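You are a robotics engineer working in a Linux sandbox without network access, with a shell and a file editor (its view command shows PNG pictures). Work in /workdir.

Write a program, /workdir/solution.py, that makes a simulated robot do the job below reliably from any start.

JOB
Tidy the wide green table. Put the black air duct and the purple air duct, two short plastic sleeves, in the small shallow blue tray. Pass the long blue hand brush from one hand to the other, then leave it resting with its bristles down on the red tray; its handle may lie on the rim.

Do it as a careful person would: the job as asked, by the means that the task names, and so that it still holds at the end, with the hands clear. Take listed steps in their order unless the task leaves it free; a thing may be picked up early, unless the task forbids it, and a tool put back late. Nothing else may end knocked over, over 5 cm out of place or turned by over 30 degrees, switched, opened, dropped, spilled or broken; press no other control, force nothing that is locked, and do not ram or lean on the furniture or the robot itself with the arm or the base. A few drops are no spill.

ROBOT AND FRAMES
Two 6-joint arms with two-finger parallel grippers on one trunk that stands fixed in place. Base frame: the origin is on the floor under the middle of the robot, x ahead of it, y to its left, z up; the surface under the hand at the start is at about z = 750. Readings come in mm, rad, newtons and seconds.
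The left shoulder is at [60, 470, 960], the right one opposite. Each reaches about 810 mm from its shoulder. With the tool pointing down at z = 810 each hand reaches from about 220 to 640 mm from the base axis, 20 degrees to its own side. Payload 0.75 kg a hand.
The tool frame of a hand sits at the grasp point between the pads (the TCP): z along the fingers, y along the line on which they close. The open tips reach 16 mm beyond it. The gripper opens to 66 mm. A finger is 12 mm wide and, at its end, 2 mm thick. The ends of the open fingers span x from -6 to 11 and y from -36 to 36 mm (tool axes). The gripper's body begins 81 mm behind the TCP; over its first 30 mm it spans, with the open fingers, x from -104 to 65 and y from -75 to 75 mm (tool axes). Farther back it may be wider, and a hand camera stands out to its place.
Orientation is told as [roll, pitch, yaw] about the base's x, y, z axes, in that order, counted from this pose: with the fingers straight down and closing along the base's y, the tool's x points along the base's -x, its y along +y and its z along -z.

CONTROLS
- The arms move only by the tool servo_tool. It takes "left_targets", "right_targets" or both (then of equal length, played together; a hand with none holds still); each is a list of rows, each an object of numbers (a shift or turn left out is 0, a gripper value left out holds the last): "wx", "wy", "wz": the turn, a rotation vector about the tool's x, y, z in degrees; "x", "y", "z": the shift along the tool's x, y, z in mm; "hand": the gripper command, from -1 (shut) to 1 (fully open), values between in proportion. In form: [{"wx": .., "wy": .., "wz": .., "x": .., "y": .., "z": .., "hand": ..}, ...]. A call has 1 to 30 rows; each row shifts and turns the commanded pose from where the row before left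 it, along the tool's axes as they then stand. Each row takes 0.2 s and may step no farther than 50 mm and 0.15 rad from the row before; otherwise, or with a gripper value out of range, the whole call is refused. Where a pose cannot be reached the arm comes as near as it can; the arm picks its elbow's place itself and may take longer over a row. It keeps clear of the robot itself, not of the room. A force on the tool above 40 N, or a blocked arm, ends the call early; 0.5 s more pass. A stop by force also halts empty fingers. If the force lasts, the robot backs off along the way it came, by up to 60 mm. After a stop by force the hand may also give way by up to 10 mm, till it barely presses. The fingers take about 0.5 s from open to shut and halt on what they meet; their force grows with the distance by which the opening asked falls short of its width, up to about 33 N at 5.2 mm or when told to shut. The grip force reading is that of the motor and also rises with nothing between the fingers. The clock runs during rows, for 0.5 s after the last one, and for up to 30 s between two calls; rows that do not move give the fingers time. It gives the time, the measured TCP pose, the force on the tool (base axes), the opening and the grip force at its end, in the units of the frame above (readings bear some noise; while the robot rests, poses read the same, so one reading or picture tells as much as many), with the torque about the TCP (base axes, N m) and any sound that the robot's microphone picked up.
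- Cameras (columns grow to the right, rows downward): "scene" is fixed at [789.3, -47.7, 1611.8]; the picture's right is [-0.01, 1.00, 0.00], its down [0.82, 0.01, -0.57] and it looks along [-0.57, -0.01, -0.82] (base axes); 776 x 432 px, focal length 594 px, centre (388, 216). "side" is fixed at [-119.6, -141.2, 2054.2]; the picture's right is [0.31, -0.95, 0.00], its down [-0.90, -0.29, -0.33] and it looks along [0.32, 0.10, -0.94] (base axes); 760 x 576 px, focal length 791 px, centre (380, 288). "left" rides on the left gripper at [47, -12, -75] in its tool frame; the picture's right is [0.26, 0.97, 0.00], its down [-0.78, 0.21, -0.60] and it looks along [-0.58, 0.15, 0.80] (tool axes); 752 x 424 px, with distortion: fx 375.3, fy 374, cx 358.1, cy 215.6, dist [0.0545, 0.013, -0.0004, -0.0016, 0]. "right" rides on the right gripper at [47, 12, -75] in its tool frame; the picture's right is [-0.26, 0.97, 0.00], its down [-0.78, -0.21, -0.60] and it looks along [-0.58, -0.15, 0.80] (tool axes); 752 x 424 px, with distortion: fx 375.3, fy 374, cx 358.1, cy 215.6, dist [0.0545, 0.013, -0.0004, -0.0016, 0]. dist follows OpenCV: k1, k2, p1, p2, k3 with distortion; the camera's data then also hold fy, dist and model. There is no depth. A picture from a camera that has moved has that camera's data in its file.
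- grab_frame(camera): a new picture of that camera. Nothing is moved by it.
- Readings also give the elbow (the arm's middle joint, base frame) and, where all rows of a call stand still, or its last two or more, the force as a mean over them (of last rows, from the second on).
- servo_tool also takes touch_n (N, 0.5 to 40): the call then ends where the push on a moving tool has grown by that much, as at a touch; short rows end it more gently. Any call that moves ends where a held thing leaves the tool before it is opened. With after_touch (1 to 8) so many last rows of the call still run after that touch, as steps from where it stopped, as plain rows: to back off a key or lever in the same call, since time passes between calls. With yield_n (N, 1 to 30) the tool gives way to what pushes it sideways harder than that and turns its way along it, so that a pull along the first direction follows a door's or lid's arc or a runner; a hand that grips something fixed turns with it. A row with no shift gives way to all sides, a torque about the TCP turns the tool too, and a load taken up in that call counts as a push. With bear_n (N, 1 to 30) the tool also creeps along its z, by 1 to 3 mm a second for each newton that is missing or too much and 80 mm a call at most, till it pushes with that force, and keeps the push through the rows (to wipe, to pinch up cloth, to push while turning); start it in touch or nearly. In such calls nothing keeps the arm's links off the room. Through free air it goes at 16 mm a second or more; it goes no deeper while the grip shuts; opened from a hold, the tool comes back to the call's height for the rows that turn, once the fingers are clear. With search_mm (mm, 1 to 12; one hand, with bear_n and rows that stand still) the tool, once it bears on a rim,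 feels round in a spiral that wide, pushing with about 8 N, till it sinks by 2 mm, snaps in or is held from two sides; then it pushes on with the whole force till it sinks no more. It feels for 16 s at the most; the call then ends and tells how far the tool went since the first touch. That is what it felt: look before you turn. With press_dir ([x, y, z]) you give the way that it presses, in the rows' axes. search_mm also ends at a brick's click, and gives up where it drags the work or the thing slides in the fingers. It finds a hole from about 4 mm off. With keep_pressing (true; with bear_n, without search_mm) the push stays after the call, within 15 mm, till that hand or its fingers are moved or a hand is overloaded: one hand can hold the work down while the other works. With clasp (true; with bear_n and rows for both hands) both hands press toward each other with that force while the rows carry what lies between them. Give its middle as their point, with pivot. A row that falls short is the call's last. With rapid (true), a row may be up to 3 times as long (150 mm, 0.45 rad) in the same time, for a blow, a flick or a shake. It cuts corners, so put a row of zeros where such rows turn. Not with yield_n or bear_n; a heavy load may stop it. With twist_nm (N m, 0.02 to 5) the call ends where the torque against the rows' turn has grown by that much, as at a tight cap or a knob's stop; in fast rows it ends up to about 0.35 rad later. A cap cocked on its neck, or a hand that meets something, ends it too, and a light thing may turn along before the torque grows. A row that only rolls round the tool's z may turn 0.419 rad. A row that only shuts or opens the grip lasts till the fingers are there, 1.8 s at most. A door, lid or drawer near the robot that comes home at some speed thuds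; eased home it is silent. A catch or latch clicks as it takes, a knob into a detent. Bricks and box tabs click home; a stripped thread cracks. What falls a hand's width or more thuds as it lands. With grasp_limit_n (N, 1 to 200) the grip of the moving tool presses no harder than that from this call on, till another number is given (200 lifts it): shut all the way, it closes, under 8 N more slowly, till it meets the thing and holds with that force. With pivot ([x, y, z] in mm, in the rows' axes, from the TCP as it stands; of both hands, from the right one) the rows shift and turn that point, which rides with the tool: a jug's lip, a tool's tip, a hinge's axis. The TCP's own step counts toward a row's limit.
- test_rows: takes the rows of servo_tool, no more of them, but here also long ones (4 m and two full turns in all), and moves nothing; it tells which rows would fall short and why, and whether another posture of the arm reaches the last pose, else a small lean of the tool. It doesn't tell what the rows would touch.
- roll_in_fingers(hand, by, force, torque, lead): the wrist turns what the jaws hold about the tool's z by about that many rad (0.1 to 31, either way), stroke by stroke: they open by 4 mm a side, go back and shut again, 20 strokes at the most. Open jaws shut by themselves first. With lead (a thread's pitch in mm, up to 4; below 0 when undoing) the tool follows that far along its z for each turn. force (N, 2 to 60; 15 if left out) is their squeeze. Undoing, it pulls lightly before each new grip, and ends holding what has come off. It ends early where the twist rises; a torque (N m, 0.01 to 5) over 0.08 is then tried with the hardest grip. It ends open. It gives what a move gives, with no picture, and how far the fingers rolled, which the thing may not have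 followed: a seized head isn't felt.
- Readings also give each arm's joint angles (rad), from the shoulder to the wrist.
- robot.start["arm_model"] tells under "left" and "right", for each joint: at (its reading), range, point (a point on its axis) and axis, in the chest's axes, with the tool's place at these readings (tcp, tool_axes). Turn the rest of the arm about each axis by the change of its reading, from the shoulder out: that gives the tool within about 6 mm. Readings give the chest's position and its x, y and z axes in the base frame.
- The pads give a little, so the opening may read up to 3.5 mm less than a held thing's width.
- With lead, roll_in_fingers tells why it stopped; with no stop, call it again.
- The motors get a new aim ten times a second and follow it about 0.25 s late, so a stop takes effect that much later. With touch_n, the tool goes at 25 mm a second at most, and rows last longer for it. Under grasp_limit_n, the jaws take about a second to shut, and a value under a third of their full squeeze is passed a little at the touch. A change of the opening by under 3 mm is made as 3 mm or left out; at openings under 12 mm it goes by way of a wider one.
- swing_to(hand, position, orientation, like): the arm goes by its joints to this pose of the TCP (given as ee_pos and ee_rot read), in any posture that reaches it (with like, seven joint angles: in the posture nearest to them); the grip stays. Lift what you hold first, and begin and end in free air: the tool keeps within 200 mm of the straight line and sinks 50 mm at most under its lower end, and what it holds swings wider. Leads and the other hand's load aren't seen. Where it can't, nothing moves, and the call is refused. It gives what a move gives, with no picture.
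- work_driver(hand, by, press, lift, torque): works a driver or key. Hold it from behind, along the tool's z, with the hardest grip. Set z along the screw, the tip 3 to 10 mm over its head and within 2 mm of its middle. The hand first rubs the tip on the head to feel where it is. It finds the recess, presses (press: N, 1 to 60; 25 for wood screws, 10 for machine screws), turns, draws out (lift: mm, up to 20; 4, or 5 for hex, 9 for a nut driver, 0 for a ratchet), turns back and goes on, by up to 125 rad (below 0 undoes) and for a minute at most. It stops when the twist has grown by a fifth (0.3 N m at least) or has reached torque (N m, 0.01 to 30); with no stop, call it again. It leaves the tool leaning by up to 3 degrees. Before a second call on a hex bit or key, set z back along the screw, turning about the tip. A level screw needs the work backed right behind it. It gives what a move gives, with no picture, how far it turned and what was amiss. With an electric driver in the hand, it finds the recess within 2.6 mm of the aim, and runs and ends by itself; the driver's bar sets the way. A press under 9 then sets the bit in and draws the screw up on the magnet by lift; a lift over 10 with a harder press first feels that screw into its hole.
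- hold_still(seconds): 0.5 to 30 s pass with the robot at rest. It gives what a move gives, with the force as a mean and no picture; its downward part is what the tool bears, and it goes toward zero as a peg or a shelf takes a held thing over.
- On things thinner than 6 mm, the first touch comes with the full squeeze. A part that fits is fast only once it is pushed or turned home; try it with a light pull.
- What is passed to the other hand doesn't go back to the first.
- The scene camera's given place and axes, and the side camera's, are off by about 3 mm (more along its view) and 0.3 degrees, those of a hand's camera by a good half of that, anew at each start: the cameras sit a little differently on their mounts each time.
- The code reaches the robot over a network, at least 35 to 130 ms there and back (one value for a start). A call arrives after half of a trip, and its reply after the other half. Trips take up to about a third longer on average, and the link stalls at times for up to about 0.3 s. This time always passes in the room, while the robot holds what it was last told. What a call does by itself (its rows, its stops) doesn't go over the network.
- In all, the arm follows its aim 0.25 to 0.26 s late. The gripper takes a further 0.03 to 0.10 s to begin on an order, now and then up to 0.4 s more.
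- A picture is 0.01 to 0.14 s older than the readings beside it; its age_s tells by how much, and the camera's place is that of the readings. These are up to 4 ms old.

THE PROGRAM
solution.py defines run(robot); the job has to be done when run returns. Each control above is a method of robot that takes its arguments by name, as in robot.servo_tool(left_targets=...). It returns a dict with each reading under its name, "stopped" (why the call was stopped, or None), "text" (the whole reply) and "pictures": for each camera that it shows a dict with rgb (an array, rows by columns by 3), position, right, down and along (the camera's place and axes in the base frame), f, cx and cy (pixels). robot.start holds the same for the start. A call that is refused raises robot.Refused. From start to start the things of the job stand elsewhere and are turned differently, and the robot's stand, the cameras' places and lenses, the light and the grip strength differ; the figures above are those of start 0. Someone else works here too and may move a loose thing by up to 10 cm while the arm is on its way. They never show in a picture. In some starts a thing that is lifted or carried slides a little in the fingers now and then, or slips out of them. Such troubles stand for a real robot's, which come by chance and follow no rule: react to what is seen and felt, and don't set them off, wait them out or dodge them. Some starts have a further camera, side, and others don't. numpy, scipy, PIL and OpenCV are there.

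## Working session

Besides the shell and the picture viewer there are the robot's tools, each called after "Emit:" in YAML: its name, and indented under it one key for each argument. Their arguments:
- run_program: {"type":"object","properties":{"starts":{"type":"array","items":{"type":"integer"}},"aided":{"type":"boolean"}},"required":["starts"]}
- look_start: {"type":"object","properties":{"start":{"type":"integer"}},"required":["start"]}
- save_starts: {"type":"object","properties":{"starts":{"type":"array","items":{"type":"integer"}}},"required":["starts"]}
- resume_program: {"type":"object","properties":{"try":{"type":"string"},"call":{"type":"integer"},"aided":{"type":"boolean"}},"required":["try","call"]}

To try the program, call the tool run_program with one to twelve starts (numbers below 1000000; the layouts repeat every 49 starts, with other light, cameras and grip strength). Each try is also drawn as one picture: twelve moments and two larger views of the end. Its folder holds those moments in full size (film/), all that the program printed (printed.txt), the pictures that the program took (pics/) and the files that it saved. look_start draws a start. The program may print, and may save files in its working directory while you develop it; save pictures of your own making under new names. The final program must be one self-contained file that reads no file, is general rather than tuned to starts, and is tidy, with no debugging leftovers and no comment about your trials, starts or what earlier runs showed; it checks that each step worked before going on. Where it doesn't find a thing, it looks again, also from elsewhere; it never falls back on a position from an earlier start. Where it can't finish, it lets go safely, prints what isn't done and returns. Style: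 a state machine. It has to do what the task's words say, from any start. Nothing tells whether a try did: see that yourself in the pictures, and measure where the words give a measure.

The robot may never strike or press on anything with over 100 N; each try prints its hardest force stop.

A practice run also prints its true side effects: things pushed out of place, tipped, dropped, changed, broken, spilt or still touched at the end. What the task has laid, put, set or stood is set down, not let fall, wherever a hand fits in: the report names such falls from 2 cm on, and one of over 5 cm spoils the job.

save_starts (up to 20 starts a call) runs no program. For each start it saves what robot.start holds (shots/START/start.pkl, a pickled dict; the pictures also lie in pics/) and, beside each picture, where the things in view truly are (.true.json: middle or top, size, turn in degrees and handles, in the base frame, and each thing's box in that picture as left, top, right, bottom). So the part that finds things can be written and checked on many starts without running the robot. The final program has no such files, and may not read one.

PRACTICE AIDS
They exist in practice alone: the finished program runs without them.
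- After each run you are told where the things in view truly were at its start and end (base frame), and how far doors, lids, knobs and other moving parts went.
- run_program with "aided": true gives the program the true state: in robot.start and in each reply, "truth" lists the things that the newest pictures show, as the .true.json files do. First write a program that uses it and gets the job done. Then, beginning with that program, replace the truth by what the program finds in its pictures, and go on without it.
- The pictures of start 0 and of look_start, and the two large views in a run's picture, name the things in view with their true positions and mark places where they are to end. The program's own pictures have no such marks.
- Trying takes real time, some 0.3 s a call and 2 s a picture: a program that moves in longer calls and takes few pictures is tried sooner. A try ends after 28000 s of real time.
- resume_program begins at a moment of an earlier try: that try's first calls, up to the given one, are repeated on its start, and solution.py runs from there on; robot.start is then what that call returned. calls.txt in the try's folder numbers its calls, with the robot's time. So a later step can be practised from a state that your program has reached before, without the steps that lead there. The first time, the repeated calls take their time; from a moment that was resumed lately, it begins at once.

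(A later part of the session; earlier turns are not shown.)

```bash
cd /workdir && ls && wc -l src/*.py dev/*.py && cat build.py && cat src/00_head.py src/10_geometry.py src/20_models.py
```

```text
build.py
dev
pics
runs
shots
solution.py
src
start0
   21 src/00_head.py
  167 src/10_geometry.py
  103 src/20_models.py
  252 src/30_vision.py
  217 src/40_arm.py
  221 src/45_world.py
  195 src/50_plans.py
  217 src/60_job.py
   18 dev/base.py
   19 dev/cal1.py
   64 dev/cal2.py
   18 dev/colstat.py
   13 dev/crops.py
   14 dev/data.py
   11 dev/dyn1.py
   34 dev/dyn2.py
   10 dev/finger.py
   25 dev/finger2.py
   25 dev/gaps.py
   11 dev/head.py
   68 dev/hooks.py
   18 dev/mont.py
   31 dev/shapes0.py
    2 dev/sub.py
    9 dev/t.py
   30 dev/t_plan.py
   22 dev/t_search.py
   10 dev/t_search_rep.py
   17 dev/t_survey.py
   12 dev/table.py
 1874 total
"""build.py [final] [extra files...]: joins src/*.py into solution.py"""
import sys, glob, re
args=sys.argv[1:]; final='final' in args; extra=[a for a in args if a!='final']
parts=[open(f).read().rstrip('\n') for f in sorted(glob.glob('/workdir/src/*.py'))]
if not final: parts+= [open(f).read().rstrip('\n') for f in ['/workdir/dev/hooks.py']+extra]
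text='\n\n\n'.join(parts)+'\n'
if final: text=''.join(l for l in text.splitlines(True) if not l.rstrip().endswith('# DEV'))
compile(text,'solution.py','exec')
open('/workdir/solution.py','w').write(text)
print(len(text.splitlines()),'lines', 'final' if final else 'dev')
"""Tidies the green table: both air ducts go into the blue tray, then the hand brush is passed
from the right hand to the left and laid, bristles down, in the red tray.

The things are found by fitting their outlines to the pictures. The fixed cameras tell roughly
where they are; the hand cameras tell exactly, and also how far a hand lies from its reading.
"""
import math

import cv2
import numpy as np
from scipy import fft
from scipy.linalg import block_diag
from scipy.spatial import ConvexHull
from scipy.spatial.transform import Rotation

TABLE_Z = 750.0
WORK_AREA = (170.0, 640.0, -620.0, 520.0)  # x from, x to, y from, y to
PIXEL_MIDDLE = 0.5
FULL_OPENING = 66.0
CLUTTER_HEIGHT = 60.0
TRAVEL_ROOM = 13.0
# ------------------------------------------------------------------ geometry
# A pose is a 4 x 4 matrix; lengths are in mm and angles in rad.

UP = np.array([0.0, 0.0, 1.0])
TOOL_DOWN = np.diag([-1.0, 1.0, -1.0])


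def pose(place=(0, 0, 0), axes=None):
    T = np.eye(4)
    T[:3, 3] = place
    if axes is not None:
        T[:3, :3] = axes
    return T


def inverse(T):
    return pose(-T[:3, :3].T @ T[:3, 3], T[:3, :3].T)


def carry(T, points):
    return np.asarray(points, float) @ T[:3, :3].T + T[:3, 3]


def turn(vector):
    return Rotation.from_rotvec(vector).as_matrix()


def turn_of(axes):
    return Rotation.from_matrix(axes[:3, :3]).as_rotvec()


def shifted(T, by):
    return pose(T[:3, 3] + np.asarray(by, float), T[:3, :3])


def nudged(T, step):
    """T, shifted by step[:3] and turned about its own origin by step[3:] (base axes)."""
    return pose(T[:3, 3] + step[:3], turn(step[3:]) @ T[:3, :3])


def step_between(A, B):
    """The step that nudges A onto B."""
    return np.r_[B[:3, 3] - A[:3, 3], turn_of(B[:3, :3] @ A[:3, :3].T)]


def unit(v):
    v = np.asarray(v, float)
    return v / (np.linalg.norm(v, axis=-1, keepdims=True) + 1e-12)


def heading(yaw):
    return np.array([math.cos(yaw), math.sin(yaw), 0.0])


def yaw_of(T):
    return math.atan2(T[1, 0], T[0, 0])


def wrap(angle, period=2 * math.pi):
    return (angle + period / 2) % period - period / 2


def short_of(value, wanted, scale):
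    """A cost that grows as a value falls short of what is wanted."""
    return (max(wanted - value, 0.0) / scale) ** 2


def standing(x, y, yaw=0.0, z=TABLE_Z):
    return pose((x, y, z), turn(UP * yaw))


def tool_axes(yaw, lean=0.0):
    """Fingers down, closing square to the heading yaw, their tips leaning toward that heading."""
    return turn(UP * yaw) @ turn((0, -lean, 0)) @ TOOL_DOWN


def box(x0, x1, y0, y1, z0, z1):
    return np.array([(x, y, z) for x in (x0, x1) for y in (y0, y1) for z in (z0, z1)], float)


def ring(radius, z, count=32):
    a = np.arange(count) * 2 * math.pi / count
    return np.c_[radius * np.cos(a), radius * np.sin(a), np.full(count, float(z))]


class Solid:
    """A convex body."""

    def __init__(self, corners):
        self.hull = ConvexHull(corners)
        self.corners = self.hull.points[self.hull.vertices]
        self.planes = np.unique(self.hull.equations.round(5), axis=0)
        self.middle = (self.corners.min(axis=0) + self.corners.max(axis=0)) / 2
        self.radius = np.linalg.norm(self.corners - self.middle, axis=1).max()

    def depth(self, points):
        """How far the points lie outside (at least); below zero they are inside."""
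        out = np.linalg.norm(points - self.middle, axis=1) - self.radius
        near = out < 40
        out[near] = np.maximum(out[near], (points[near] @ self.planes[:, :3].T + self.planes[:, 3]).max(axis=1))
        return out

    def entry(self, eye, points, grow=0.0):
        """Where the rays from the eye (0) through the points (1) enter; inf where they miss."""
        rays, offset = points - eye, self.middle - eye
        near = offset @ offset - (rays @ offset) ** 2 / (rays ** 2).sum(1) < (self.radius + 2 * grow) ** 2
        found = np.full(len(points), np.inf)
        if near.any():
            rate = rays[near] @ self.planes[:, :3].T
            rate = np.where(np.abs(rate) < 1e-9, 1e-9, rate)
            at = (grow - self.planes[:, :3] @ eye - self.planes[:, 3]) / rate
            enter = np.where(rate < 0, at, 0.0).max(axis=1)
            leave = np.where(rate > 0, at, np.inf).min(axis=1)
            found[near] = np.where(enter < leave, enter, np.inf)
        return found

    def surface(self, spacing):
        """Points all over the body's faces."""
        points = []
        for a, b, c in self.hull.points[self.hull.simplices]:
            n = math.ceil(max(np.linalg.norm([b - a, c - a, c - b], axis=1)) / spacing)
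            points += [a + (i * (b - a) + j * (c - a)) / n for i in range(n + 1) for j in range(n + 1 - i)]
        points = np.vstack([self.corners, points])
        return points[np.unique(np.round(points / spacing), axis=0, return_index=True)[1]]

    def edge_samples(self, spacing):
        """Rows of: a point on an edge, the edge's direction, the normals of its two faces."""
        rows = []
        hull = self.hull
        for face, others in enumerate(hull.neighbors):
            for k, other in enumerate(others):
                n1, n2 = hull.equations[face, :3], hull.equations[other, :3]
                if other < face or n1 @ n2 > 0.99999:
                    continue
                a, b = hull.points[np.delete(hull.simplices[face], k)]
                count = max(1, round(np.linalg.norm(b - a) / spacing))
                for t in (np.arange(count) + 0.5) / count:
                    rows.append((a + t * (b - a), unit(b - a), n1, n2))
        return np.array(rows)


class Shape:
    """A thing as a union of convex bodies; the coloured ones give its outline in a picture."""

    def __init__(self, colour, coloured, plain=(), spacing=4.0):
        self.colour = colour
        self.coloured = [Solid(c) for c in coloured]
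        self.solids = self.coloured + [Solid(c) for c in plain]
        self.edges = [s.edge_samples(spacing) for s in self.coloured]
        self.corners = np.vstack([s.corners for s in self.solids])

    def outline(self, eye):
        """Points of the outline seen from the eye, with its direction and outward normal there."""
        found = []
        for solid, edges in zip(self.coloured, self.edges):
            ray = edges[:, 0] - eye
            edges = edges[(ray * edges[:, 2]).sum(1) * (ray * edges[:, 3]).sum(1) < 0]
            point, along = edges[:, 0], edges[:, 1]
            normal = unit(np.cross(along, point - eye))
            normal *= np.sign((normal * (edges[:, 2] + edges[:, 3])).sum(1))[:, None]
            keep = np.abs((unit(point - eye) * along).sum(1)) < 0.97
            for other in self.solids:
                if other is not solid:
                    behind = np.inf if other in self.coloured else 0.97
                    keep &= ~(other.entry(eye, point + normal) < behind)
            found.append(np.stack([point, along, normal], 1)[keep])
        return np.vstack(found)
# ------------------------------------------------------------------ the things and the robot
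# A thing's frame lies under its middle, on what it stands on, with x along its length.

DUCT_RADIUS, DUCT_HEIGHT = 22.5, 26.0
TRAY_FLOOR, TRAY_RIM = 4.0, 9.0   # the floor's height, the rim's width
BLUE_TRAY, RED_TRAY = (162.0, 92.0, 28.0), (252.0, 172.0, 70.0)
HANDLE_RADIUS, HEAD_HALF_WIDTH = 12.0, 17.4
HEAD_FRONT, HEAD_REAR, HANDLE_END = -142.0, 19.0, 142.0


def duct_shape(colour):
    sleeve = np.vstack([ring(DUCT_RADIUS, 0), ring(DUCT_RADIUS, 24.4), ring(21.8, DUCT_HEIGHT)])
    flange = np.vstack([ring(25.6, 0), ring(25.6, 4)])
    return Shape(colour, [sleeve, flange])


def tray_shape(colour, length, width, height):
    a, b = length / 2 - 0.3, width / 2 - 0.3
    lip = np.vstack([box(-a, a, -b, b, height - 13.5, height - 1),
                     box(1 - a, a - 1, 1 - b, b - 1, height - 1, height)])
    return Shape(colour, [lip, box(6.4 - a, a - 6.4, 6.4 - b, b - 6.4, 0, height - 12)], spacing=6.0)


def tray_walls(length, width, height):
    a, b = length / 2, width / 2
    walls = [box(-a, a, -b, b, 0, TRAY_FLOOR)]
    for s in (-1, 1):
        walls += [box(s * a, s * (a - TRAY_RIM), -b, b, 0, height), box(-a, a, s * b, s * (b - TRAY_RIM), 0, height)]
    return [Solid(w) for w in walls]


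def handle_axis(x):
    """The point of the handle's axis at x, in the brush's frame."""
    return np.array([x, 0.0, 57.5 + 0.069 * x])


def brush_shape():
    head = [(x, s * (half - inset), z)
            for z, inset in ((44.4, 2.7), (47.1, 0), (56.6, 0), (59.3, 2.7))
            for x, half in ((HEAD_FRONT + inset, 12.6), (-106, HEAD_HALF_WIDTH), (HEAD_REAR - inset, HEAD_HALF_WIDTH))
            for s in (-1, 1)]
    sections = [(-3, 11.7, 11.0), (18, 11.7, 12.6), (60, 12.1, 12.6), (108, 11.3, 12.4),
                (130, 10.7, 9.0), (138, 8.0, 6.7), (HANDLE_END, 3.2, 2.7)]
    handle = np.vstack([handle_axis(x) + ring(1, 0, 16)[:, [2, 0, 1]] * (0, wide, high)
                        for x, wide, high in sections])
    return Shape("blue", [np.array(head), handle], plain=[box(-138, 14, -16, 16, 0, 44.4)])


def finger_solid(side):
    """A finger in the tool frame, as it stands with the gripper shut."""
    tip, root = box(0, 10.5, 0, side * 2, 15, 15), box(-25, 24, 0, side * 28, -52, -52)
    return Solid(np.vstack([tip, root]))


FINGERS = {side: (finger_solid(side), Solid(box(-26, 30, 0, side * 42, -81, -48))) for side in (-1, 1)}
PALM = [Solid(box(-36, 36, -62, 62, -120, -81)), Solid(box(-104, -30, -27, 27, -135, -81)),
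        Solid(box(30, 65, -24, 24, -111, -66)), Solid(box(-36, 36, -38, 38, -225, -120))]
PLATFORM = Solid(box(-250, 178, -610, 610, 785, 834))


def hand_bodies(opening, with_palm=True):
    """The hand's bodies with their poses in the tool frame."""
    bodies = [(s, pose((0, side * opening / 2, 0))) for side, solids in FINGERS.items() for s in solids]
    return bodies + [(s, np.eye(4)) for s in PALM] * with_palm


FINGER_POINTS = {side: np.vstack([tip.surface(4.0), root.surface(12.0)]) for side, (tip, root) in FINGERS.items()}
PALM_POINTS = np.vstack([s.surface(13.0) for s in PALM])


def hand_points(opening):
    return np.vstack([PALM_POINTS] + [points + (0, side * opening / 2, 0) for side, points in FINGER_POINTS.items()])


def link_solid(a, b, radius):
    return Solid(np.vstack([p + box(-1, 1, -1, 1, -1, 1) * radius for p in (a, b)]))


class Thing:
    """A thing of the job: its shape, its top's plan for the search, and where it is thought to be."""

    def __init__(self, name, shape, plan, top, period, walls=None):
        self.name, self.shape, self.top, self.period = name, shape, top, period
        self.plan = plan                      # convex polygons
        self.obstacle = walls or shape.solids
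        self.points = np.vstack([s.surface(10.0) for s in shape.solids])
        self.pose = None
        self.not_at = []                      # places where it was sought in vain


def make_things():
    def rectangle(x0, x1, half):
        return np.array([(x0, -half), (x1, -half), (x1, half), (x0, half)])

    things = [Thing(f"{colour} tray", tray_shape(colour, *size), [rectangle(-size[0] / 2, size[0] / 2, size[1] / 2)],
                    size[2] - 4, math.pi, tray_walls(*size))
              for colour, size in (("red", RED_TRAY), ("blue", BLUE_TRAY))]
    things.append(Thing("brush", brush_shape(),
                        [rectangle(HEAD_FRONT, HEAD_REAR, HEAD_HALF_WIDTH), rectangle(0, HANDLE_END, HANDLE_RADIUS)],
                        57.0, 2 * math.pi))
    things += [Thing(f"{colour} duct", duct_shape(colour), [ring(DUCT_RADIUS, 0)[:, :2]], 18.0, 0.0)
               for colour in ("purple", "black")]
    return {t.name: t for t in things}
```

```bash
cd /workdir && cat src/30_vision.py
```

```text
# ------------------------------------------------------------------ pictures

def ramp(x, low, high):
    return np.clip((x - low) / (high - low), 0.0, 1.0)


def colour_maps(rgb):
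    """How surely each pixel has each colour of the job, from 0 to 1."""
    r, g, b = cv2.split(cv2.GaussianBlur(rgb, (0, 0), 0.7))
    total = r + g + b + 30
    green = (g - np.maximum(r, b)) / total
    table = green > 0.035
    light = np.median(total[table]) if table.mean() > 0.02 else 330.0
    maps = {
        "blue": ramp(np.minimum(b - g, 0.6 * (b - r)) / total, 0.04, 0.085),
        "red": ramp((r - np.maximum(g, b)) / total, 0.08, 0.17),
        "purple": ramp((np.minimum(r, b) - g) / total, 0.0, 0.05) * ramp((r - g) / total, 0.01, 0.05),
    }
    grey = ramp(np.maximum(np.abs(g - r), np.abs(g - b)) / total, 0.065, 0.035) * ramp(total / light, 1.6, 1.3)
    dark = ramp(total / light, 0.6, 0.42)
    plain = 1 - np.maximum.reduce(list(maps.values()))
    maps["black"] = np.maximum(grey, dark) * plain
    maps["white"] = ramp(green, 0.035, 0.015) * ramp(total / light, 1.25, 1.55) * plain
    return maps


def sample(image, pixels):
    flat = pixels.reshape(-1, 2).astype(np.float32)
    parts = [cv2.remap(image, flat[None, i:i + 30000], None, cv2.INTER_LINEAR)[0]
             for i in range(0, len(flat), 30000)]
    return np.concatenate(parts).reshape(pixels.shape[:-1] + image.shape[2:])


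def picture_pose(picture):
    axes = np.array([picture[k] for k in ("right", "down", "along")]).T
    return pose(picture["position"], Rotation.from_matrix(axes).as_matrix())


class View:
    """A picture, its camera's pose, and the bodies that stand in its way."""

    def __init__(self, picture):
        self.rgb = np.asarray(picture["rgb"], np.float32)
        self.maps = colour_maps(self.rgb)
        self.pose = picture_pose(picture)
        self.focal = np.array([picture["f"], picture.get("fy", picture["f"])])
        self.centre = np.array([picture["cx"], picture["cy"]]) - PIXEL_MIDDLE
        self.dist = picture.get("dist", np.zeros(5))
        self.size = np.array(self.rgb.shape[1::-1])
        self.riding = []    # (solid, pose in the camera's frame, margin)
        self.standing = []  # (solid, pose in the base frame, margin)

    def pixels(self, local):
        """Where points of the camera's frame show; those behind it land far outside."""
        z = local[..., 2]
        x, y = np.clip(np.moveaxis(local[..., :2], -1, 0) / np.maximum(z, 1e-3), -3, 3)
        k1, k2, p1, p2, k3 = self.dist
        r2 = x * x + y * y
        gain = 1 + r2 * (k1 + r2 * (k2 + r2 * k3))
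        u = x * gain + 2 * p1 * x * y + p2 * (r2 + 2 * x * x)
        v = y * gain + 2 * p2 * x * y + p1 * (r2 + 2 * y * y)
        return np.where(z[..., None] > 5, np.stack([u, v], -1) * self.focal + self.centre, -1e4)

    def project(self, points):
        return self.pixels(carry(inverse(self.pose), points))

    def inside(self, pixels, border=1.0):
        return ((pixels >= border) & (pixels <= self.size - 1 - border)).all(axis=-1)

    def blocked(self, points, others=()):
        """Which points lie behind the robot or behind the other bodies."""
        hidden = np.zeros(len(points), bool)
        bodies = [(s, self.pose @ T, m) for s, T, m in self.riding] + self.standing + list(others)
        for solid, T, margin in bodies:
            back = inverse(T)
            hidden |= solid.entry(carry(back, self.pose[:3, 3]), carry(back, points), margin) < 1
        return hidden

    def outline(self, shape, T, others=()):
        """The visible outline of a shape at T: its points, their pixels, their outward normals,
        and how many points the whole outline has."""
        rows = shape.outline(carry(inverse(T), self.pose[:3, 3]))
        world = carry(T, rows[:, 0])
        at = self.project(world)
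        keep = self.inside(at, 4)
        keep[keep] = ~self.blocked(world[keep], others)
        rows, world, at = rows[keep], world[keep], at[keep]
        along = unit(self.project(world + 0.2 * rows[:, 1] @ T[:3, :3].T) - at)
        out = self.project(world + 0.2 * rows[:, 2] @ T[:3, :3].T) - at
        normal = np.c_[along[:, 1], -along[:, 0]]
        return rows[:, 0], at, normal * np.sign((normal * out).sum(1))[:, None], len(keep)

    def edges(self, colour, at, normal, reach):
        """Seeks the colour's end along each normal: how far off it is, and how clear (0 to 1)."""
        span = 3 if reach < 8 else 5
        t = np.arange(-reach - span, reach + span + 1)
        spots = at[:, None] + t[None, :, None] * normal[:, None]
        line = sample(self.maps[colour], spots)
        total = np.cumsum(np.c_[np.zeros(len(at)), line], axis=1)
        k = np.arange(span, len(t) - span)
        drop = (total[:, k] - total[:, k - span] - total[:, k + span + 1] + total[:, k + 1]) / span
        drop *= self.inside(spots[:, k - span]) & self.inside(spots[:, k + span])
        best = (drop * (1 - 0.3 * np.abs(t[k]) / reach)).argmax(axis=1)
        offset = t[k][best].astype(float)
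        fine = np.arange(-3, 3.01, 0.5)
        mix = sample(self.rgb, at[:, None] + (offset[:, None] + fine)[..., None] * normal[:, None])
        inner, outer = mix[:, :2].mean(1), mix[:, -2:].mean(1)
        contrast = inner - outer
        share = ((mix - outer[:, None]) * contrast[:, None]).sum(2) / ((contrast ** 2).sum(1)[:, None] + 1)
        offset += np.clip(share, 0, 1).sum(1) * 0.5 - 3.25
        return offset, drop[np.arange(len(at)), best]


class Guess:
    """A shape with its supposed pose; the rows of spread are steps by which that may well be off."""

    def __init__(self, shape, T, spread):
        self.shape, self.pose, self.prior, self.spread = shape, T, T, spread
        self.hiders = []    # further bodies that may stand in front of it
        self.whole = 0      # the points of its outline,
        self.in_view = 0    # those of them that could show,
        self.seen = 0       # and those that the picture confirms

    @property
    def share(self):
        return self.seen / max(self.in_view, 1)

    def confirmed(self):
        return self.share > 0.52 and self.seen >= max(12, 0.12 * self.whole)

    def bodies(self, margin=1.0):
        return [(solid, self.pose, margin) for solid in self.shape.solids]


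def fit(view, guesses, camera_spread, reaches, camera_prior=None):
    """Moves the guesses and the view's camera till the outlines lie on the picture's edges."""
    prior = view.pose if camera_prior is None else camera_prior
    firmness = block_diag(*[np.linalg.inv(s.T @ s) for s in [camera_spread] + [g.spread for g in guesses]])
    for reach in reaches:
        matches = []
        for g in guesses:
            others = g.hiders + [b for o in guesses if o is not g for b in o.bodies()]
            local, at, normal, g.whole = view.outline(g.shape, g.pose, others)
            g.seen, g.in_view = 0, len(at)
            if len(at):
                offset, clear = view.edges(g.shape.colour, at, normal, reach)
                good = clear > 0.3
                close = 1.5 + 0.5 * view.focal[0] / np.linalg.norm(carry(g.pose, local) - view.pose[:3, 3], axis=1)
                g.seen = int((good & (np.abs(offset) < close)).sum())
                matches.append((g, local[good], (at + offset[:, None] * normal)[good], normal[good],
                                clear[good] * min(1.0, 40 / len(at))))
        for soft in (reach * 0.6, reach * 0.35, reach * 0.25):
            info = firmness.copy()
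            pull = -info @ np.concatenate([step_between(prior, view.pose)]
                                          + [step_between(g.prior, g.pose) for g in guesses])
            for g, local, target, normal, weight in matches:
                world = carry(g.pose, local)
                at = view.project(world)
                miss = ((at - target) * normal).sum(1)
                slope = np.stack([((view.project(world + 0.1 * e) - at) * normal).sum(1) * 10
                                  for e in np.eye(3)], 1)
                J = np.zeros((len(world), len(info)))
                J[:, :6] = -np.c_[slope, np.cross(world - view.pose[:3, 3], slope)]
                k = 6 + 6 * guesses.index(g)
                J[:, k:k + 6] = np.c_[slope, np.cross(world - g.pose[:3, 3], slope)]
                w = weight / (1 + (miss / soft) ** 2) ** 2 / max(1.0, 0.25 * reach) ** 2
                info += J.T @ (J * w[:, None])
                pull -= J.T @ (w * miss)
            step = np.linalg.solve(info, pull).reshape(-1, 6)
            view.pose = nudged(view.pose, step[0])
            for g, s in zip(guesses, step[1:]):
                g.pose = nudged(g.pose, s)


def match_scores(view, guess, poses):
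    """How well the outline would part its colour from the rest, for each pose in the camera's frame."""
    local, _, normal, _ = view.outline(guess.shape, guess.pose, guess.hiders)
    if len(local) < 5:
        return np.zeros(len(poses))
    pick = np.linspace(0, len(local) - 1, min(len(local), 60)).astype(int)
    at = view.pixels(local[pick] @ poses[:, :3, :3].transpose(0, 2, 1) + poses[:, None, :3, 3])
    image, normal = view.maps[guess.shape.colour], normal[pick]
    drop = sum(sample(image, at - d * normal) - sample(image, at + d * normal) for d in (2, 5, 9)) / 3
    return (drop * view.inside(at, 5)).sum(1)


def align(view, guesses, widest):
    """Turns the view's camera, by up to the widest angle, to where the guesses match best."""
    while widest > 0.01:
        across, roll = np.linspace(-widest, widest, 17), np.linspace(-widest, widest, 5) * 0.6
        turns = np.stack(np.meshgrid(across, across, roll), -1).reshape(-1, 3)
        changes = np.tile(np.eye(4), (len(turns), 1, 1))
        changes[:, :3, :3] = turn(turns)
        scores = -np.linalg.norm(turns, axis=1) / widest
        for g in guesses:
            trust = 0.5 if g.shape.colour == "black" else 1.0
            scores += trust * match_scores(view, g, changes @ inverse(view.pose) @ g.pose)
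        view.pose = view.pose @ inverse(changes[scores.argmax()])
        widest /= 4


def jiggle(view, guess):
    """Moves a guess, within what it may be off, to where it matches best."""
    trials = np.random.default_rng(0).normal(size=(1200, len(guess.spread)))
    trials[0] = 0
    for scale in (1.0, 0.5, 0.25):
        steps = trials @ guess.spread * scale
        poses = np.tile(guess.pose, (len(steps), 1, 1))
        poses[:, :3, :3] = turn(steps[:, 3:]) @ guess.pose[:3, :3]
        poses[:, :3, 3] += steps[:, :3]
        scores = match_scores(view, guess, inverse(view.pose) @ poses) - 0.3 * scale ** 2 * (trials ** 2).sum(1)
        guess.pose = poses[scores.argmax()]


def search(view, thing, others, count=3):
    """The likeliest poses of a thing that stands anywhere on the table, each with its score."""
    cell = 5.0 if thing.period else 4.0
    xs, ys = np.arange(*WORK_AREA[:2], cell), np.arange(*WORK_AREA[2:], cell)
    grid = np.stack(np.meshgrid(xs, ys, [TABLE_Z + thing.top], indexing="ij"), -1).reshape(-1, 3)
    at = view.project(grid)
    known = view.inside(at)
    known[known] = ~view.blocked(grid[known], others)
    wanted = unwanted = view.maps[thing.shape.colour]
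    if thing.shape.colour == "black":  # other things have dark holes, too
        wanted = wanted - 2 * view.maps["purple"] - view.maps["white"]
        unwanted = unwanted + view.maps["white"]
    layers = np.array([sample(wanted, at) * known, sample(unwanted, at) * known, known], np.float32)
    half = int(max(np.linalg.norm(p, axis=1).max() for p in thing.plan) / cell) + 7
    size = [fft.next_fast_len(n + 2 * half, real=True) for n in (len(xs), len(ys))]
    layers = fft.rfft2(layers.reshape(3, len(xs), -1), size)
    yaws = np.arange(0, thing.period, math.pi / 26) if thing.period else np.zeros(1)
    scores = []
    for yaw in yaws:
        core = np.zeros((2 * half + 1,) * 2, np.uint8)
        for polygon in thing.plan:
            corners = half - (polygon @ turn(UP * yaw)[:2, :2].T)[:, ::-1] / cell
            cv2.fillConvexPoly(core, np.round(corners).astype(np.int32), 1)
        near, far = (cv2.dilate(core, cv2.getStructuringElement(cv2.MORPH_ELLIPSE, (n, n))) for n in (3, 11))
        core, halo = (fft.rfft2(m.astype(np.float32) / np.float32(m.sum()), size) for m in (core, far - near))
        sums = fft.irfft2(np.array([layers[0] * core, layers[2] * core, layers[1] * halo, layers[2] * halo]), size)
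        inner, inner_seen, outer, outer_seen = sums[:, half:half + len(xs), half:half + len(ys)]
        contrast = inner / (inner_seen + 0.03) - (outer + 0.03) / (outer_seen + 0.03)
        scores.append(np.sqrt(np.maximum(inner_seen, 0)) * contrast)
    scores, found = np.array(scores), []
    for _ in range(count):
        k, i, j = np.unravel_index(scores.argmax(), scores.shape)
        if scores[k, i, j] < 0.2:
            break
        found.append((standing(xs[i], ys[j], yaws[k]), scores[k, i, j]))
        alike = np.abs(wrap(yaws - yaws[k], thing.period or 1.0)) < 0.5
        scores[alike, max(i - 7, 0):i + 8, max(j - 7, 0):j + 8] = -1
    return found
```

```bash
cd /workdir && cat src/40_arm.py src/45_world.py
```

```text
# ------------------------------------------------------------------ the arms

class Linkage:
    """One arm's kinematics: waist, shoulder, elbow and a wrist of three crossing axes."""

    def __init__(self, model, chest):
        self.used = [i for i, (low, high) in enumerate(model["range"]) if high > low]
        at = np.array(model["at"])[self.used]
        self.limits = np.array(model["range"])[self.used]
        points = carry(chest, np.array(model["point"])[self.used])
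        axes = unit(np.array(model["axis"])[self.used])
        self.shoulder = points[1]
        upper, fore = points[2] - points[1], points[4] - points[2]
        tool = carry(chest, model["tcp"]) - points[4]
        self.upper, self.fore, self.tool = (np.linalg.norm(v) for v in (upper, fore, tool))
        self.signs = np.sign([axes[0, 2], 1, 1, axes[3] @ fore, 1, axes[5] @ tool])
        ahead = heading(self.signs[0] * at[0])
        self.upper_rise = math.atan2(upper[2], upper @ ahead) + at[1]  # both with the joints at zero
        self.fore_rise = math.atan2(fore[2], fore @ ahead) + at[1] + at[2]
        self.rest_axes = turn((0, -math.pi / 2, 0)) @ TOOL_DOWN

    def joints(self, q):
        """Where the shoulder, the elbow and the wrist are."""
        ahead, rise, pitch = heading(self.signs[0] * q[0]), self.upper_rise - q[1], q[1] + q[2] - self.fore_rise
        elbow = self.shoulder + self.upper * (math.cos(rise) * ahead + math.sin(rise) * UP)
        return self.shoulder, elbow, elbow + self.fore * (math.cos(pitch) * ahead - math.sin(pitch) * UP)

    def forward(self, q):
        a = q * self.signs
        forearm = Rotation.from_euler("ZY", [a[0], a[1] + a[2] - self.fore_rise])
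        axes = (forearm * Rotation.from_euler("XYX", a[3:])).as_matrix()
        return pose(self.joints(q)[2] + self.tool * axes[:, 0], axes @ self.rest_axes)

    def spare(self, T):
        """How much farther from the shoulder the wrist could be than it is with the tool at T."""
        return self.upper + self.fore - np.linalg.norm(T[:3, 3] - self.tool * T[:3, 2] - self.shoulder)

    def solve(self, T, near=None):
        """The joint angles for a pose: nearest to given ones, or else with the wrist bent down."""
        x, y, z = T[:3, 3] - self.tool * T[:3, 2] - self.shoulder
        span = self.upper + self.fore - max(self.spare(T), 0.01)
        waist, rise = math.atan2(y, x), math.atan2(z, math.hypot(x, y))
        upper, fore = (math.acos(np.clip((a * a + span * span - b * b) / (2 * a * span), -1, 1))
                       for a, b in ((self.upper, self.fore), (self.fore, self.upper)))
        shoulder, pitch = self.upper_rise - rise - upper, fore - rise
        M = Rotation.from_euler("ZY", [waist, pitch]).as_matrix().T @ T[:3, :3] @ self.rest_axes.T
        options = []
        for s in (1, -1):
            wrist = (math.atan2(s * M[1, 0], -s * M[2, 0]), s * math.acos(np.clip(M[0, 0], -1, 1)),
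                     math.atan2(s * M[0, 1], s * M[0, 2]))
            q = np.array([waist, shoulder, pitch + self.fore_rise - shoulder, *wrist]) * self.signs
            options.append(q if near is None else near + wrap(q - near))
        return options[0] if near is None else min(options, key=lambda q: np.abs(q - near).sum())

    def play(self, q):
        """How far the joints are from the nearest of their limits."""
        return min((q - self.limits[:, 0]).min(), (self.limits[:, 1] - q).min())


def tool_pose(reply, side):
    return pose(reply[f"{side}_ee_pos"],
                Rotation.from_euler("xyz", reply[f"{side}_ee_rot"]).as_matrix() @ TOOL_DOWN)


class Stopped(Exception):
    """A move ended early: by a force, a blocked arm or a lost load."""


class Arm:
    """Moves one hand to true poses, allowing for its joints' friction and its readings' error."""

    def __init__(self, robot, side, note):
        start = robot.start
        self.robot, self.side, self.note = robot, side, note
        self.link = Linkage(start["arm_model"][side], pose(start["chest position"]))
        self.update(start)
        self.camera = inverse(self.reading) @ picture_pose(start["pictures"][side])
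        self.aim = self.reading              # the commanded pose
        self.way = np.zeros(6)               # which way each joint last went
        self.lag_up = np.array([3, 13, 4, 5, 7, 5]) / 1000    # how far each joint trails its command
        self.lag_down = np.array([-2, -20, -11, -3, -5, -6]) / 1000
        self.skew = np.zeros(6)              # the step from the read pose to the true one
        self.skew_known = False
        self.load, self.grip = None, None    # the held thing, and its pose in the tool frame

    def update(self, reply):
        self.reading = tool_pose(reply, self.side)
        self.q = self.link.solve(self.reading, np.array(reply[f"{self.side}_joint angles"])[self.link.used])
        self.opening = reply[f"{self.side}_grip_width"]

    def see_at(self, reading):
        self.reading, self.q = reading, self.link.solve(reading, self.q)

    @property
    def pose(self):
        return nudged(self.reading, self.skew)

    def as_read(self, T):
        return nudged(T, -self.skew)

    def pose_at(self, q):
        return nudged(self.link.forward(q), self.skew)

    def strain(self, T):
        """How awkward the pose T is for this arm; inf where it is out of reach."""
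        T = self.as_read(T)
        spare = self.link.spare(T)
        if spare < 6:
            return math.inf
        q = self.link.solve(T)
        play = self.link.play(q)
        if play < 0.08:
            return math.inf
        return short_of(spare, 55, 18) + short_of(play, 0.3, 0.12) + short_of(abs(q[4]), 0.5, 0.15)

    def weight_factor(self, q):
        """The shoulder trails the more in lifting, the farther out the wrist is."""
        shoulder, _, wrist = self.link.joints(q)
        return np.array([1, (np.linalg.norm((wrist - shoulder)[:2]) / 400) ** 1.5, 1, 1, 1, 1])

    def send(self, rows):
        for i in range(0, len(rows), 30):
            reply = self.robot.servo_tool(**{f"{self.side}_targets": rows[i:i + 30]})
            self.note(reply)
            if reply["stopped"]:
                self.aim = self.reading
                raise Stopped(reply["stopped"])

    def follow(self, path):
        """Leads the joints through these angles, each commanded ahead by its expected lag."""
        last = self.q
        lag = self.link.solve(self.aim, last) - last
        rows, driven = [], np.zeros(6, bool)
        for q in path:
            going = np.abs(q - last) > 0.0012
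            self.way = np.where(going, np.sign(q - last), self.way)
            lag = np.where(going, np.where(self.way > 0, self.lag_up, self.lag_down * self.weight_factor(q)), lag)
            last = np.where(going, q, last)
            driven |= going
            aim = self.link.forward(q + lag)
            step = step_between(self.aim, aim)
            count = math.ceil(max(np.linalg.norm(step[:3]) / 48, np.linalg.norm(step[3:]) / 0.145, 0.1))
            for _ in range(count):
                local = (step.reshape(2, 3) / count) @ self.aim[:3, :3]
                values = [*local[0], *np.degrees(local[1])]
                rows.append(dict(zip(("x", "y", "z", "wx", "wy", "wz"), map(float, values))))
                self.aim = nudged(self.aim, step / count)
        self.send(rows)
        lag = self.link.solve(self.aim, self.q) - self.q
        self.lag_up = np.where(driven & (self.way > 0), np.clip(lag, -0.005, 0.03), self.lag_up)
        self.lag_down = np.where(driven & (self.way < 0),
                                 np.clip(lag / self.weight_factor(self.q), -0.045, 0.005), self.lag_down)

    def line(self, q, T, pace, long_way=False):
        """Joint angles along the straight line from q to the true pose T, about pace mm apart."""
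        start = self.link.forward(q)
        step = step_between(start, self.as_read(T))
        if long_way:
            step[3:] -= 2 * math.pi * unit(step[3:])
        count = math.ceil(max(np.linalg.norm(step[:3]), 260 * np.linalg.norm(step[3:]), 0.1) / pace)
        path = []
        for k in range(1, count + 1):
            q = self.link.solve(nudged(start, step * k / count), q)
            path.append(q)
        return path

    def sweep(self, q, T, pace):
        """Joint angles from q to the true pose T, all joints turning evenly."""
        change = self.link.solve(self.as_read(T)) - q
        poses = [self.link.forward(q + change * t) for t in np.linspace(0, 1, 9)]
        steps = np.array([step_between(a, b) for a, b in zip(poses, poses[1:])])
        length = max(np.linalg.norm(steps[:, :3], axis=1).sum(), 260 * np.linalg.norm(steps[:, 3:], axis=1).sum(),
                     150 * np.abs(change).max(), 0.1)
        count = math.ceil(length / pace)
        return [q + change * k / count for k in range(1, count + 1)]

    def ways(self, q, T, pace):
        """The smooth paths from q to the true pose T, the plainest first."""
        end = self.link.solve(self.as_read(T))
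        about_vertical = abs(unit(step_between(self.pose_at(q), T)[3:])[2]) > 0.95
        for long_way in (False, True)[:1 + bool(about_vertical)]:
            path = self.line(q, T, pace, long_way)
            smooth = np.abs(np.diff([q] + path, axis=0)).max() < 0.012 * pace
            if smooth and np.abs(path[-1] - end).max() < 0.01 and min(map(self.link.play, path)) > 0.03:
                yield path
        yield self.sweep(q, T, pace)

    def move(self, T, pace=20.0, within=None):
        """Goes straight to the true pose T, and corrects till it is within that many mm."""
        self.follow(self.line(self.q, T, pace))
        for _ in range(3 if within else 0):
            if self.miss(T) < within:
                break
            self.follow(self.line(self.q, T, pace))

    def draw_back(self, by):
        self.move(self.pose @ pose((0, 0, -by)), pace=12.0)

    def miss(self, T):
        step = step_between(self.pose, T)
        return max(np.linalg.norm(step[:3]), 100 * np.linalg.norm(step[3:]))

    def set_opening(self, opening):
        self.send([{"hand": float(np.clip(2 * opening / FULL_OPENING - 1, -1, 1))}])

    def bodies(self, margin):
        """The arm's and the hand's bodies, with their poses in the base frame."""
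        shoulder, elbow, wrist = self.link.joints(self.q)
        links = [link_solid(shoulder - 90 * UP, shoulder - 50 * UP, 60), link_solid(shoulder, elbow, 28),
                 link_solid(elbow, wrist, 30)]
        return ([(s, np.eye(4), margin) for s in links]
                + [(s, self.pose @ T, margin) for s, T in hand_bodies(self.opening)])

    def points(self):
        """Points all over the hand and its load, in the tool frame."""
        load = [carry(self.grip, self.load.points)] if self.load else []
        return np.vstack([hand_points(self.opening)] + load)
# ------------------------------------------------------------------ what is known of the table

def loose(shift, angle):
    """The spread of a pose that may be off in every way."""
    return np.diag([shift] * 3 + [angle] * 3)


RIGID = loose(1e-3, 1e-5)


def on_table(thing, shift, angle):
    """The spread of a thing that stands on something level."""
    return np.diag([shift, shift, 0.3, 1e-3, 1e-3, angle if thing.period else 1e-4])


def in_fingers(hand, T, shift, angle):
    """The spread of a held thing at T: it may slide and pivot between the pads, and be off in every way."""
    x, y, z = hand[:3, :3].T
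    pivot = np.r_[np.cross(y, T[:3, 3] - hand[:3, 3]), y]
    return np.vstack([loose(shift, angle), np.r_[5 * x, 0, 0, 0], np.r_[5 * z, 0, 0, 0], 0.1 * pivot])


def distance(A, B):
    return np.linalg.norm(A[:2, 3] - B[:2, 3])


def gap(points, bodies):
    """The least distance between the points and the bodies; below zero they overlap."""
    middle = points.mean(axis=0)
    reach = np.linalg.norm(points - middle, axis=1).max() + 40
    gaps = [solid.depth(carry(inverse(T), points)).min() for solid, T, _ in bodies
            if np.linalg.norm(carry(T, solid.middle) - middle) < reach + solid.radius]
    return min(gaps + [40.0])


class World:
    """The things' poses and the arms, kept up to date from the pictures and the readings."""

    def __init__(self, robot):
        self.robot = robot
        self.things = make_things()
        self.arms = {side: Arm(robot, side, self.note) for side in ("left", "right")}
        self.fixed = [c for c in ("scene", "side") if c in robot.start["pictures"]]
        self.camera_poses = {}
        self.cells = np.stack(np.meshgrid(np.arange(*WORK_AREA[:2], 8.0), np.arange(*WORK_AREA[2:], 8.0),
                                          [TABLE_Z + 20], indexing="ij"), -1)[:, :, 0]
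        self.white = np.zeros(self.cells.shape[:2], np.uint8)

    def note(self, reply):
        for arm in self.arms.values():
            arm.update(reply)

    def other(self, arm):
        return next(a for a in self.arms.values() if a is not arm)

    def holder(self, thing):
        return next((arm for arm in self.arms.values() if arm.load is thing), None)

    def resting(self):
        return [t for t in self.things.values() if t.pose is not None and not self.holder(t)]

    def in_the_way(self, thing=None):
        """The bodies of the resting things but this one."""
        return [(s, t.pose, 1.0) for t in self.resting() if t is not thing for s in t.obstacle]

    def obstacles(self, but=None):
        return self.in_the_way(but) + [(PLATFORM, np.eye(4), 0.0)]

    def note_clutter(self, view):
        """Marks where this picture shows the white parts that are no business of the job."""
        cells = self.cells.reshape(-1, 3)
        at = view.project(cells)
        known = view.inside(at)
        known[known] = ~view.blocked(cells[known], self.in_the_way())
        if known.any():
            self.white.reshape(-1)[known] = sample(view.maps["white"], at[known]) > 0.5

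    def clutter_gap(self, points):
        solid = cv2.morphologyEx(self.white, cv2.MORPH_OPEN, np.ones((2, 2), np.uint8))
        away = 8.0 * np.minimum(cv2.distanceTransform(1 - solid, cv2.DIST_L2, 3), 12) - 4
        at = np.clip((points[:, :2] - self.cells[0, 0, :2]) / 8, 0, np.array(away.shape) - 1)
        return np.maximum(sample(away, at[:, ::-1]), points[:, 2] - TABLE_Z - CLUTTER_HEIGHT).min()

    def view(self, camera):
        picture = self.robot.grab_frame(camera=camera)["pictures"][camera]
        view = View(picture)
        view.standing = [(PLATFORM, np.eye(4), 0.0)]
        for arm in self.arms.values():
            if arm.side == camera:
                arm.see_at(view.pose @ inverse(arm.camera))
                view.pose = arm.pose @ arm.camera
                view.riding = [(s, inverse(arm.camera) @ T, 1.5) for s, T in hand_bodies(arm.opening, with_palm=False)]
            else:
                view.standing += arm.bodies(4.0)
        view.pose = self.camera_poses.get(camera, view.pose)
        return view

    def refine(self, view, thing, T, reaches, spread=None):
        """Fits one thing to a picture, from the pose T on."""
        guess = Guess(thing.shape, T, on_table(thing, 12.0, 0.12) if spread is None else spread)
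        guess.hiders = self.in_the_way(thing)
        jiggle(view, guess)
        fit(view, [guess], RIGID, reaches)
        return guess

    def seek(self, view, thing, shun=()):
        """Seeks a thing all over a picture: its pose and how surely it is there, or None."""
        best = None
        for T, score in search(view, thing, self.in_the_way(thing)):
            if any(distance(T, wrong) < 25 for wrong in shun):
                continue
            guess = self.refine(view, thing, T, (10, 6, 4, 3))
            merit = score * guess.share
            if guess.confirmed() and merit > 0.3 and (best is None or merit > best[1]):
                best = guess.pose, merit
        return best

    def survey(self):
        """Checks the things' places with the fixed cameras, and seeks those that are not there."""
        views = {camera: self.view(camera) for camera in self.fixed}
        for thing in self.things.values():
            if self.holder(thing):
                continue
            if thing.pose is not None:
                checks = [self.refine(view, thing, thing.pose, (5, 3, 3)) for view in views.values()]
                there = [g for g in checks if g.confirmed()]
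                if there:
                    best = max(there, key=lambda g: g.seen)
                    if distance(best.pose, thing.pose) > 10:
                        thing.pose = best.pose
                    continue
                if all(g.in_view < 0.4 * g.whole for g in checks):
                    continue
            found = [s for s in (self.seek(view, thing, thing.not_at) for view in views.values()) if s]
            thing.pose = max(found, key=lambda s: s[1])[0] if found else None
        for camera, view in views.items():
            guesses = [Guess(t.shape, t.pose, on_table(t, 1.5, 0.01)) for t in self.resting()]
            align(view, guesses, 0.015)
            fit(view, guesses, loose(4.0, 0.005), (6, 4, 3))
            if sum(g.confirmed() for g in guesses) >= 2:
                self.camera_poses[camera] = view.pose
            self.note_clutter(view)
            self.debug(view, guesses, None, camera)  # DEV

    def look(self, arm, target=None, spread=None):
        """Takes a picture with a hand's camera, to learn the hand's true pose and the things' poses.

        Tells whether the target was seen. With a spread, the target is one whose pose is in doubt.
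        """
        view = self.view(arm.side)
        expected, seen = view.pose, {}
        widest, play = (0.05, loose(4.0, 0.02)) if arm.skew_known else (0.17, loose(9.0, 0.05))
        loads = {a.load: a for a in self.arms.values() if a.load}
        for load, holder in loads.items():
            load.pose = holder.pose @ holder.grip
        guesses = {t: Guess(t.shape, t.pose, on_table(t, 3.0, 0.02)) for t in self.resting()
                   if t is not target or spread is None}
        doubtful = [t for t in self.things.values() if t.pose is not None and t not in guesses]
        for guess in guesses.values():
            guess.hiders = [(s, t.pose, 4.0) for t in doubtful for s in t.shape.solids]
        align(view, list(guesses.values()), widest)
        fit(view, list(guesses.values()), play, (16, 12, 8, 5, 3))
        seen = {t: g for t, g in guesses.items() if g.confirmed()}
        if not seen:
            view.pose = expected
        if target in guesses and target not in seen or target and target.pose is None:
            found = self.seek(view, target)
            if found:
                seen[target] = Guess(target.shape, found[0], on_table(target, 6.0, 0.05))
        if seen:
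            fit(view, list(seen.values()), play, (4, 3, 3), expected)
            arm.skew = step_between(arm.reading, view.pose @ inverse(arm.camera))
            arm.skew_known = True
        for thing in doubtful:
            holder = loads.get(thing)
            if holder:
                thing.pose = holder.pose @ holder.grip
                doubt = in_fingers(holder.pose, thing.pose, *((1.0, 0.01) if holder is arm else (5.0, 0.03)))
            guess = self.refine(view, thing, thing.pose, (16, 10, 6, 4, 3), doubt if holder else spread)
            guesses[thing] = guess  # DEV
            if guess.confirmed():
                seen[thing] = guess
                if holder:
                    holder.grip = inverse(holder.pose) @ guess.pose
        for thing, guess in seen.items():
            thing.pose = guess.pose
        if not loads:
            self.note_clutter(view)
        self.debug(view, list({**guesses, **seen}.values()), arm)  # DEV
        return target in seen

    def travel(self, arm, goal):
        """Takes a hand to a pose, as low as the things and the other arm allow."""
        points, pace = arm.points(), 24.0 if arm.load else 40.0
        near, far = self.obstacles(), self.other(arm).bodies(0.0)

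        def room(T):
            placed = carry(T, points)
            return min(gap(placed, near), gap(placed, far), self.clutter_gap(placed), placed[:, 2].min() - TABLE_Z)

        def raised(T, level):
            return shifted(T, UP * max(level - T[2, 3], 0.0))

        def routes():
            for level in min(arm.pose[2, 3], goal[2, 3]) + np.array([0, 15, 30, 45, 60, 80, 100, 130, 170, 220]):
                start, end = raised(arm.pose, level), raised(goal, level)
                for path in arm.ways(arm.link.solve(arm.as_read(start), arm.q), end, pace):
                    yield min(room(T) for T in [start] + [arm.pose_at(q) for q in path]), start, path, end

        best = None
        for route in routes():
            best = route if best is None or route[0] > best[0] + 2 else best
            if best[0] >= TRAVEL_ROOM:
                break
        _, start, path, end = best
        self.debug_route(arm, best)  # DEV
        if start[2, 3] > arm.pose[2, 3] + 1:
            arm.move(start, pace / 2)
        arm.follow(path)
        if end[2, 3] > goal[2, 3] + 1:
            arm.move(goal, pace / 2)
```

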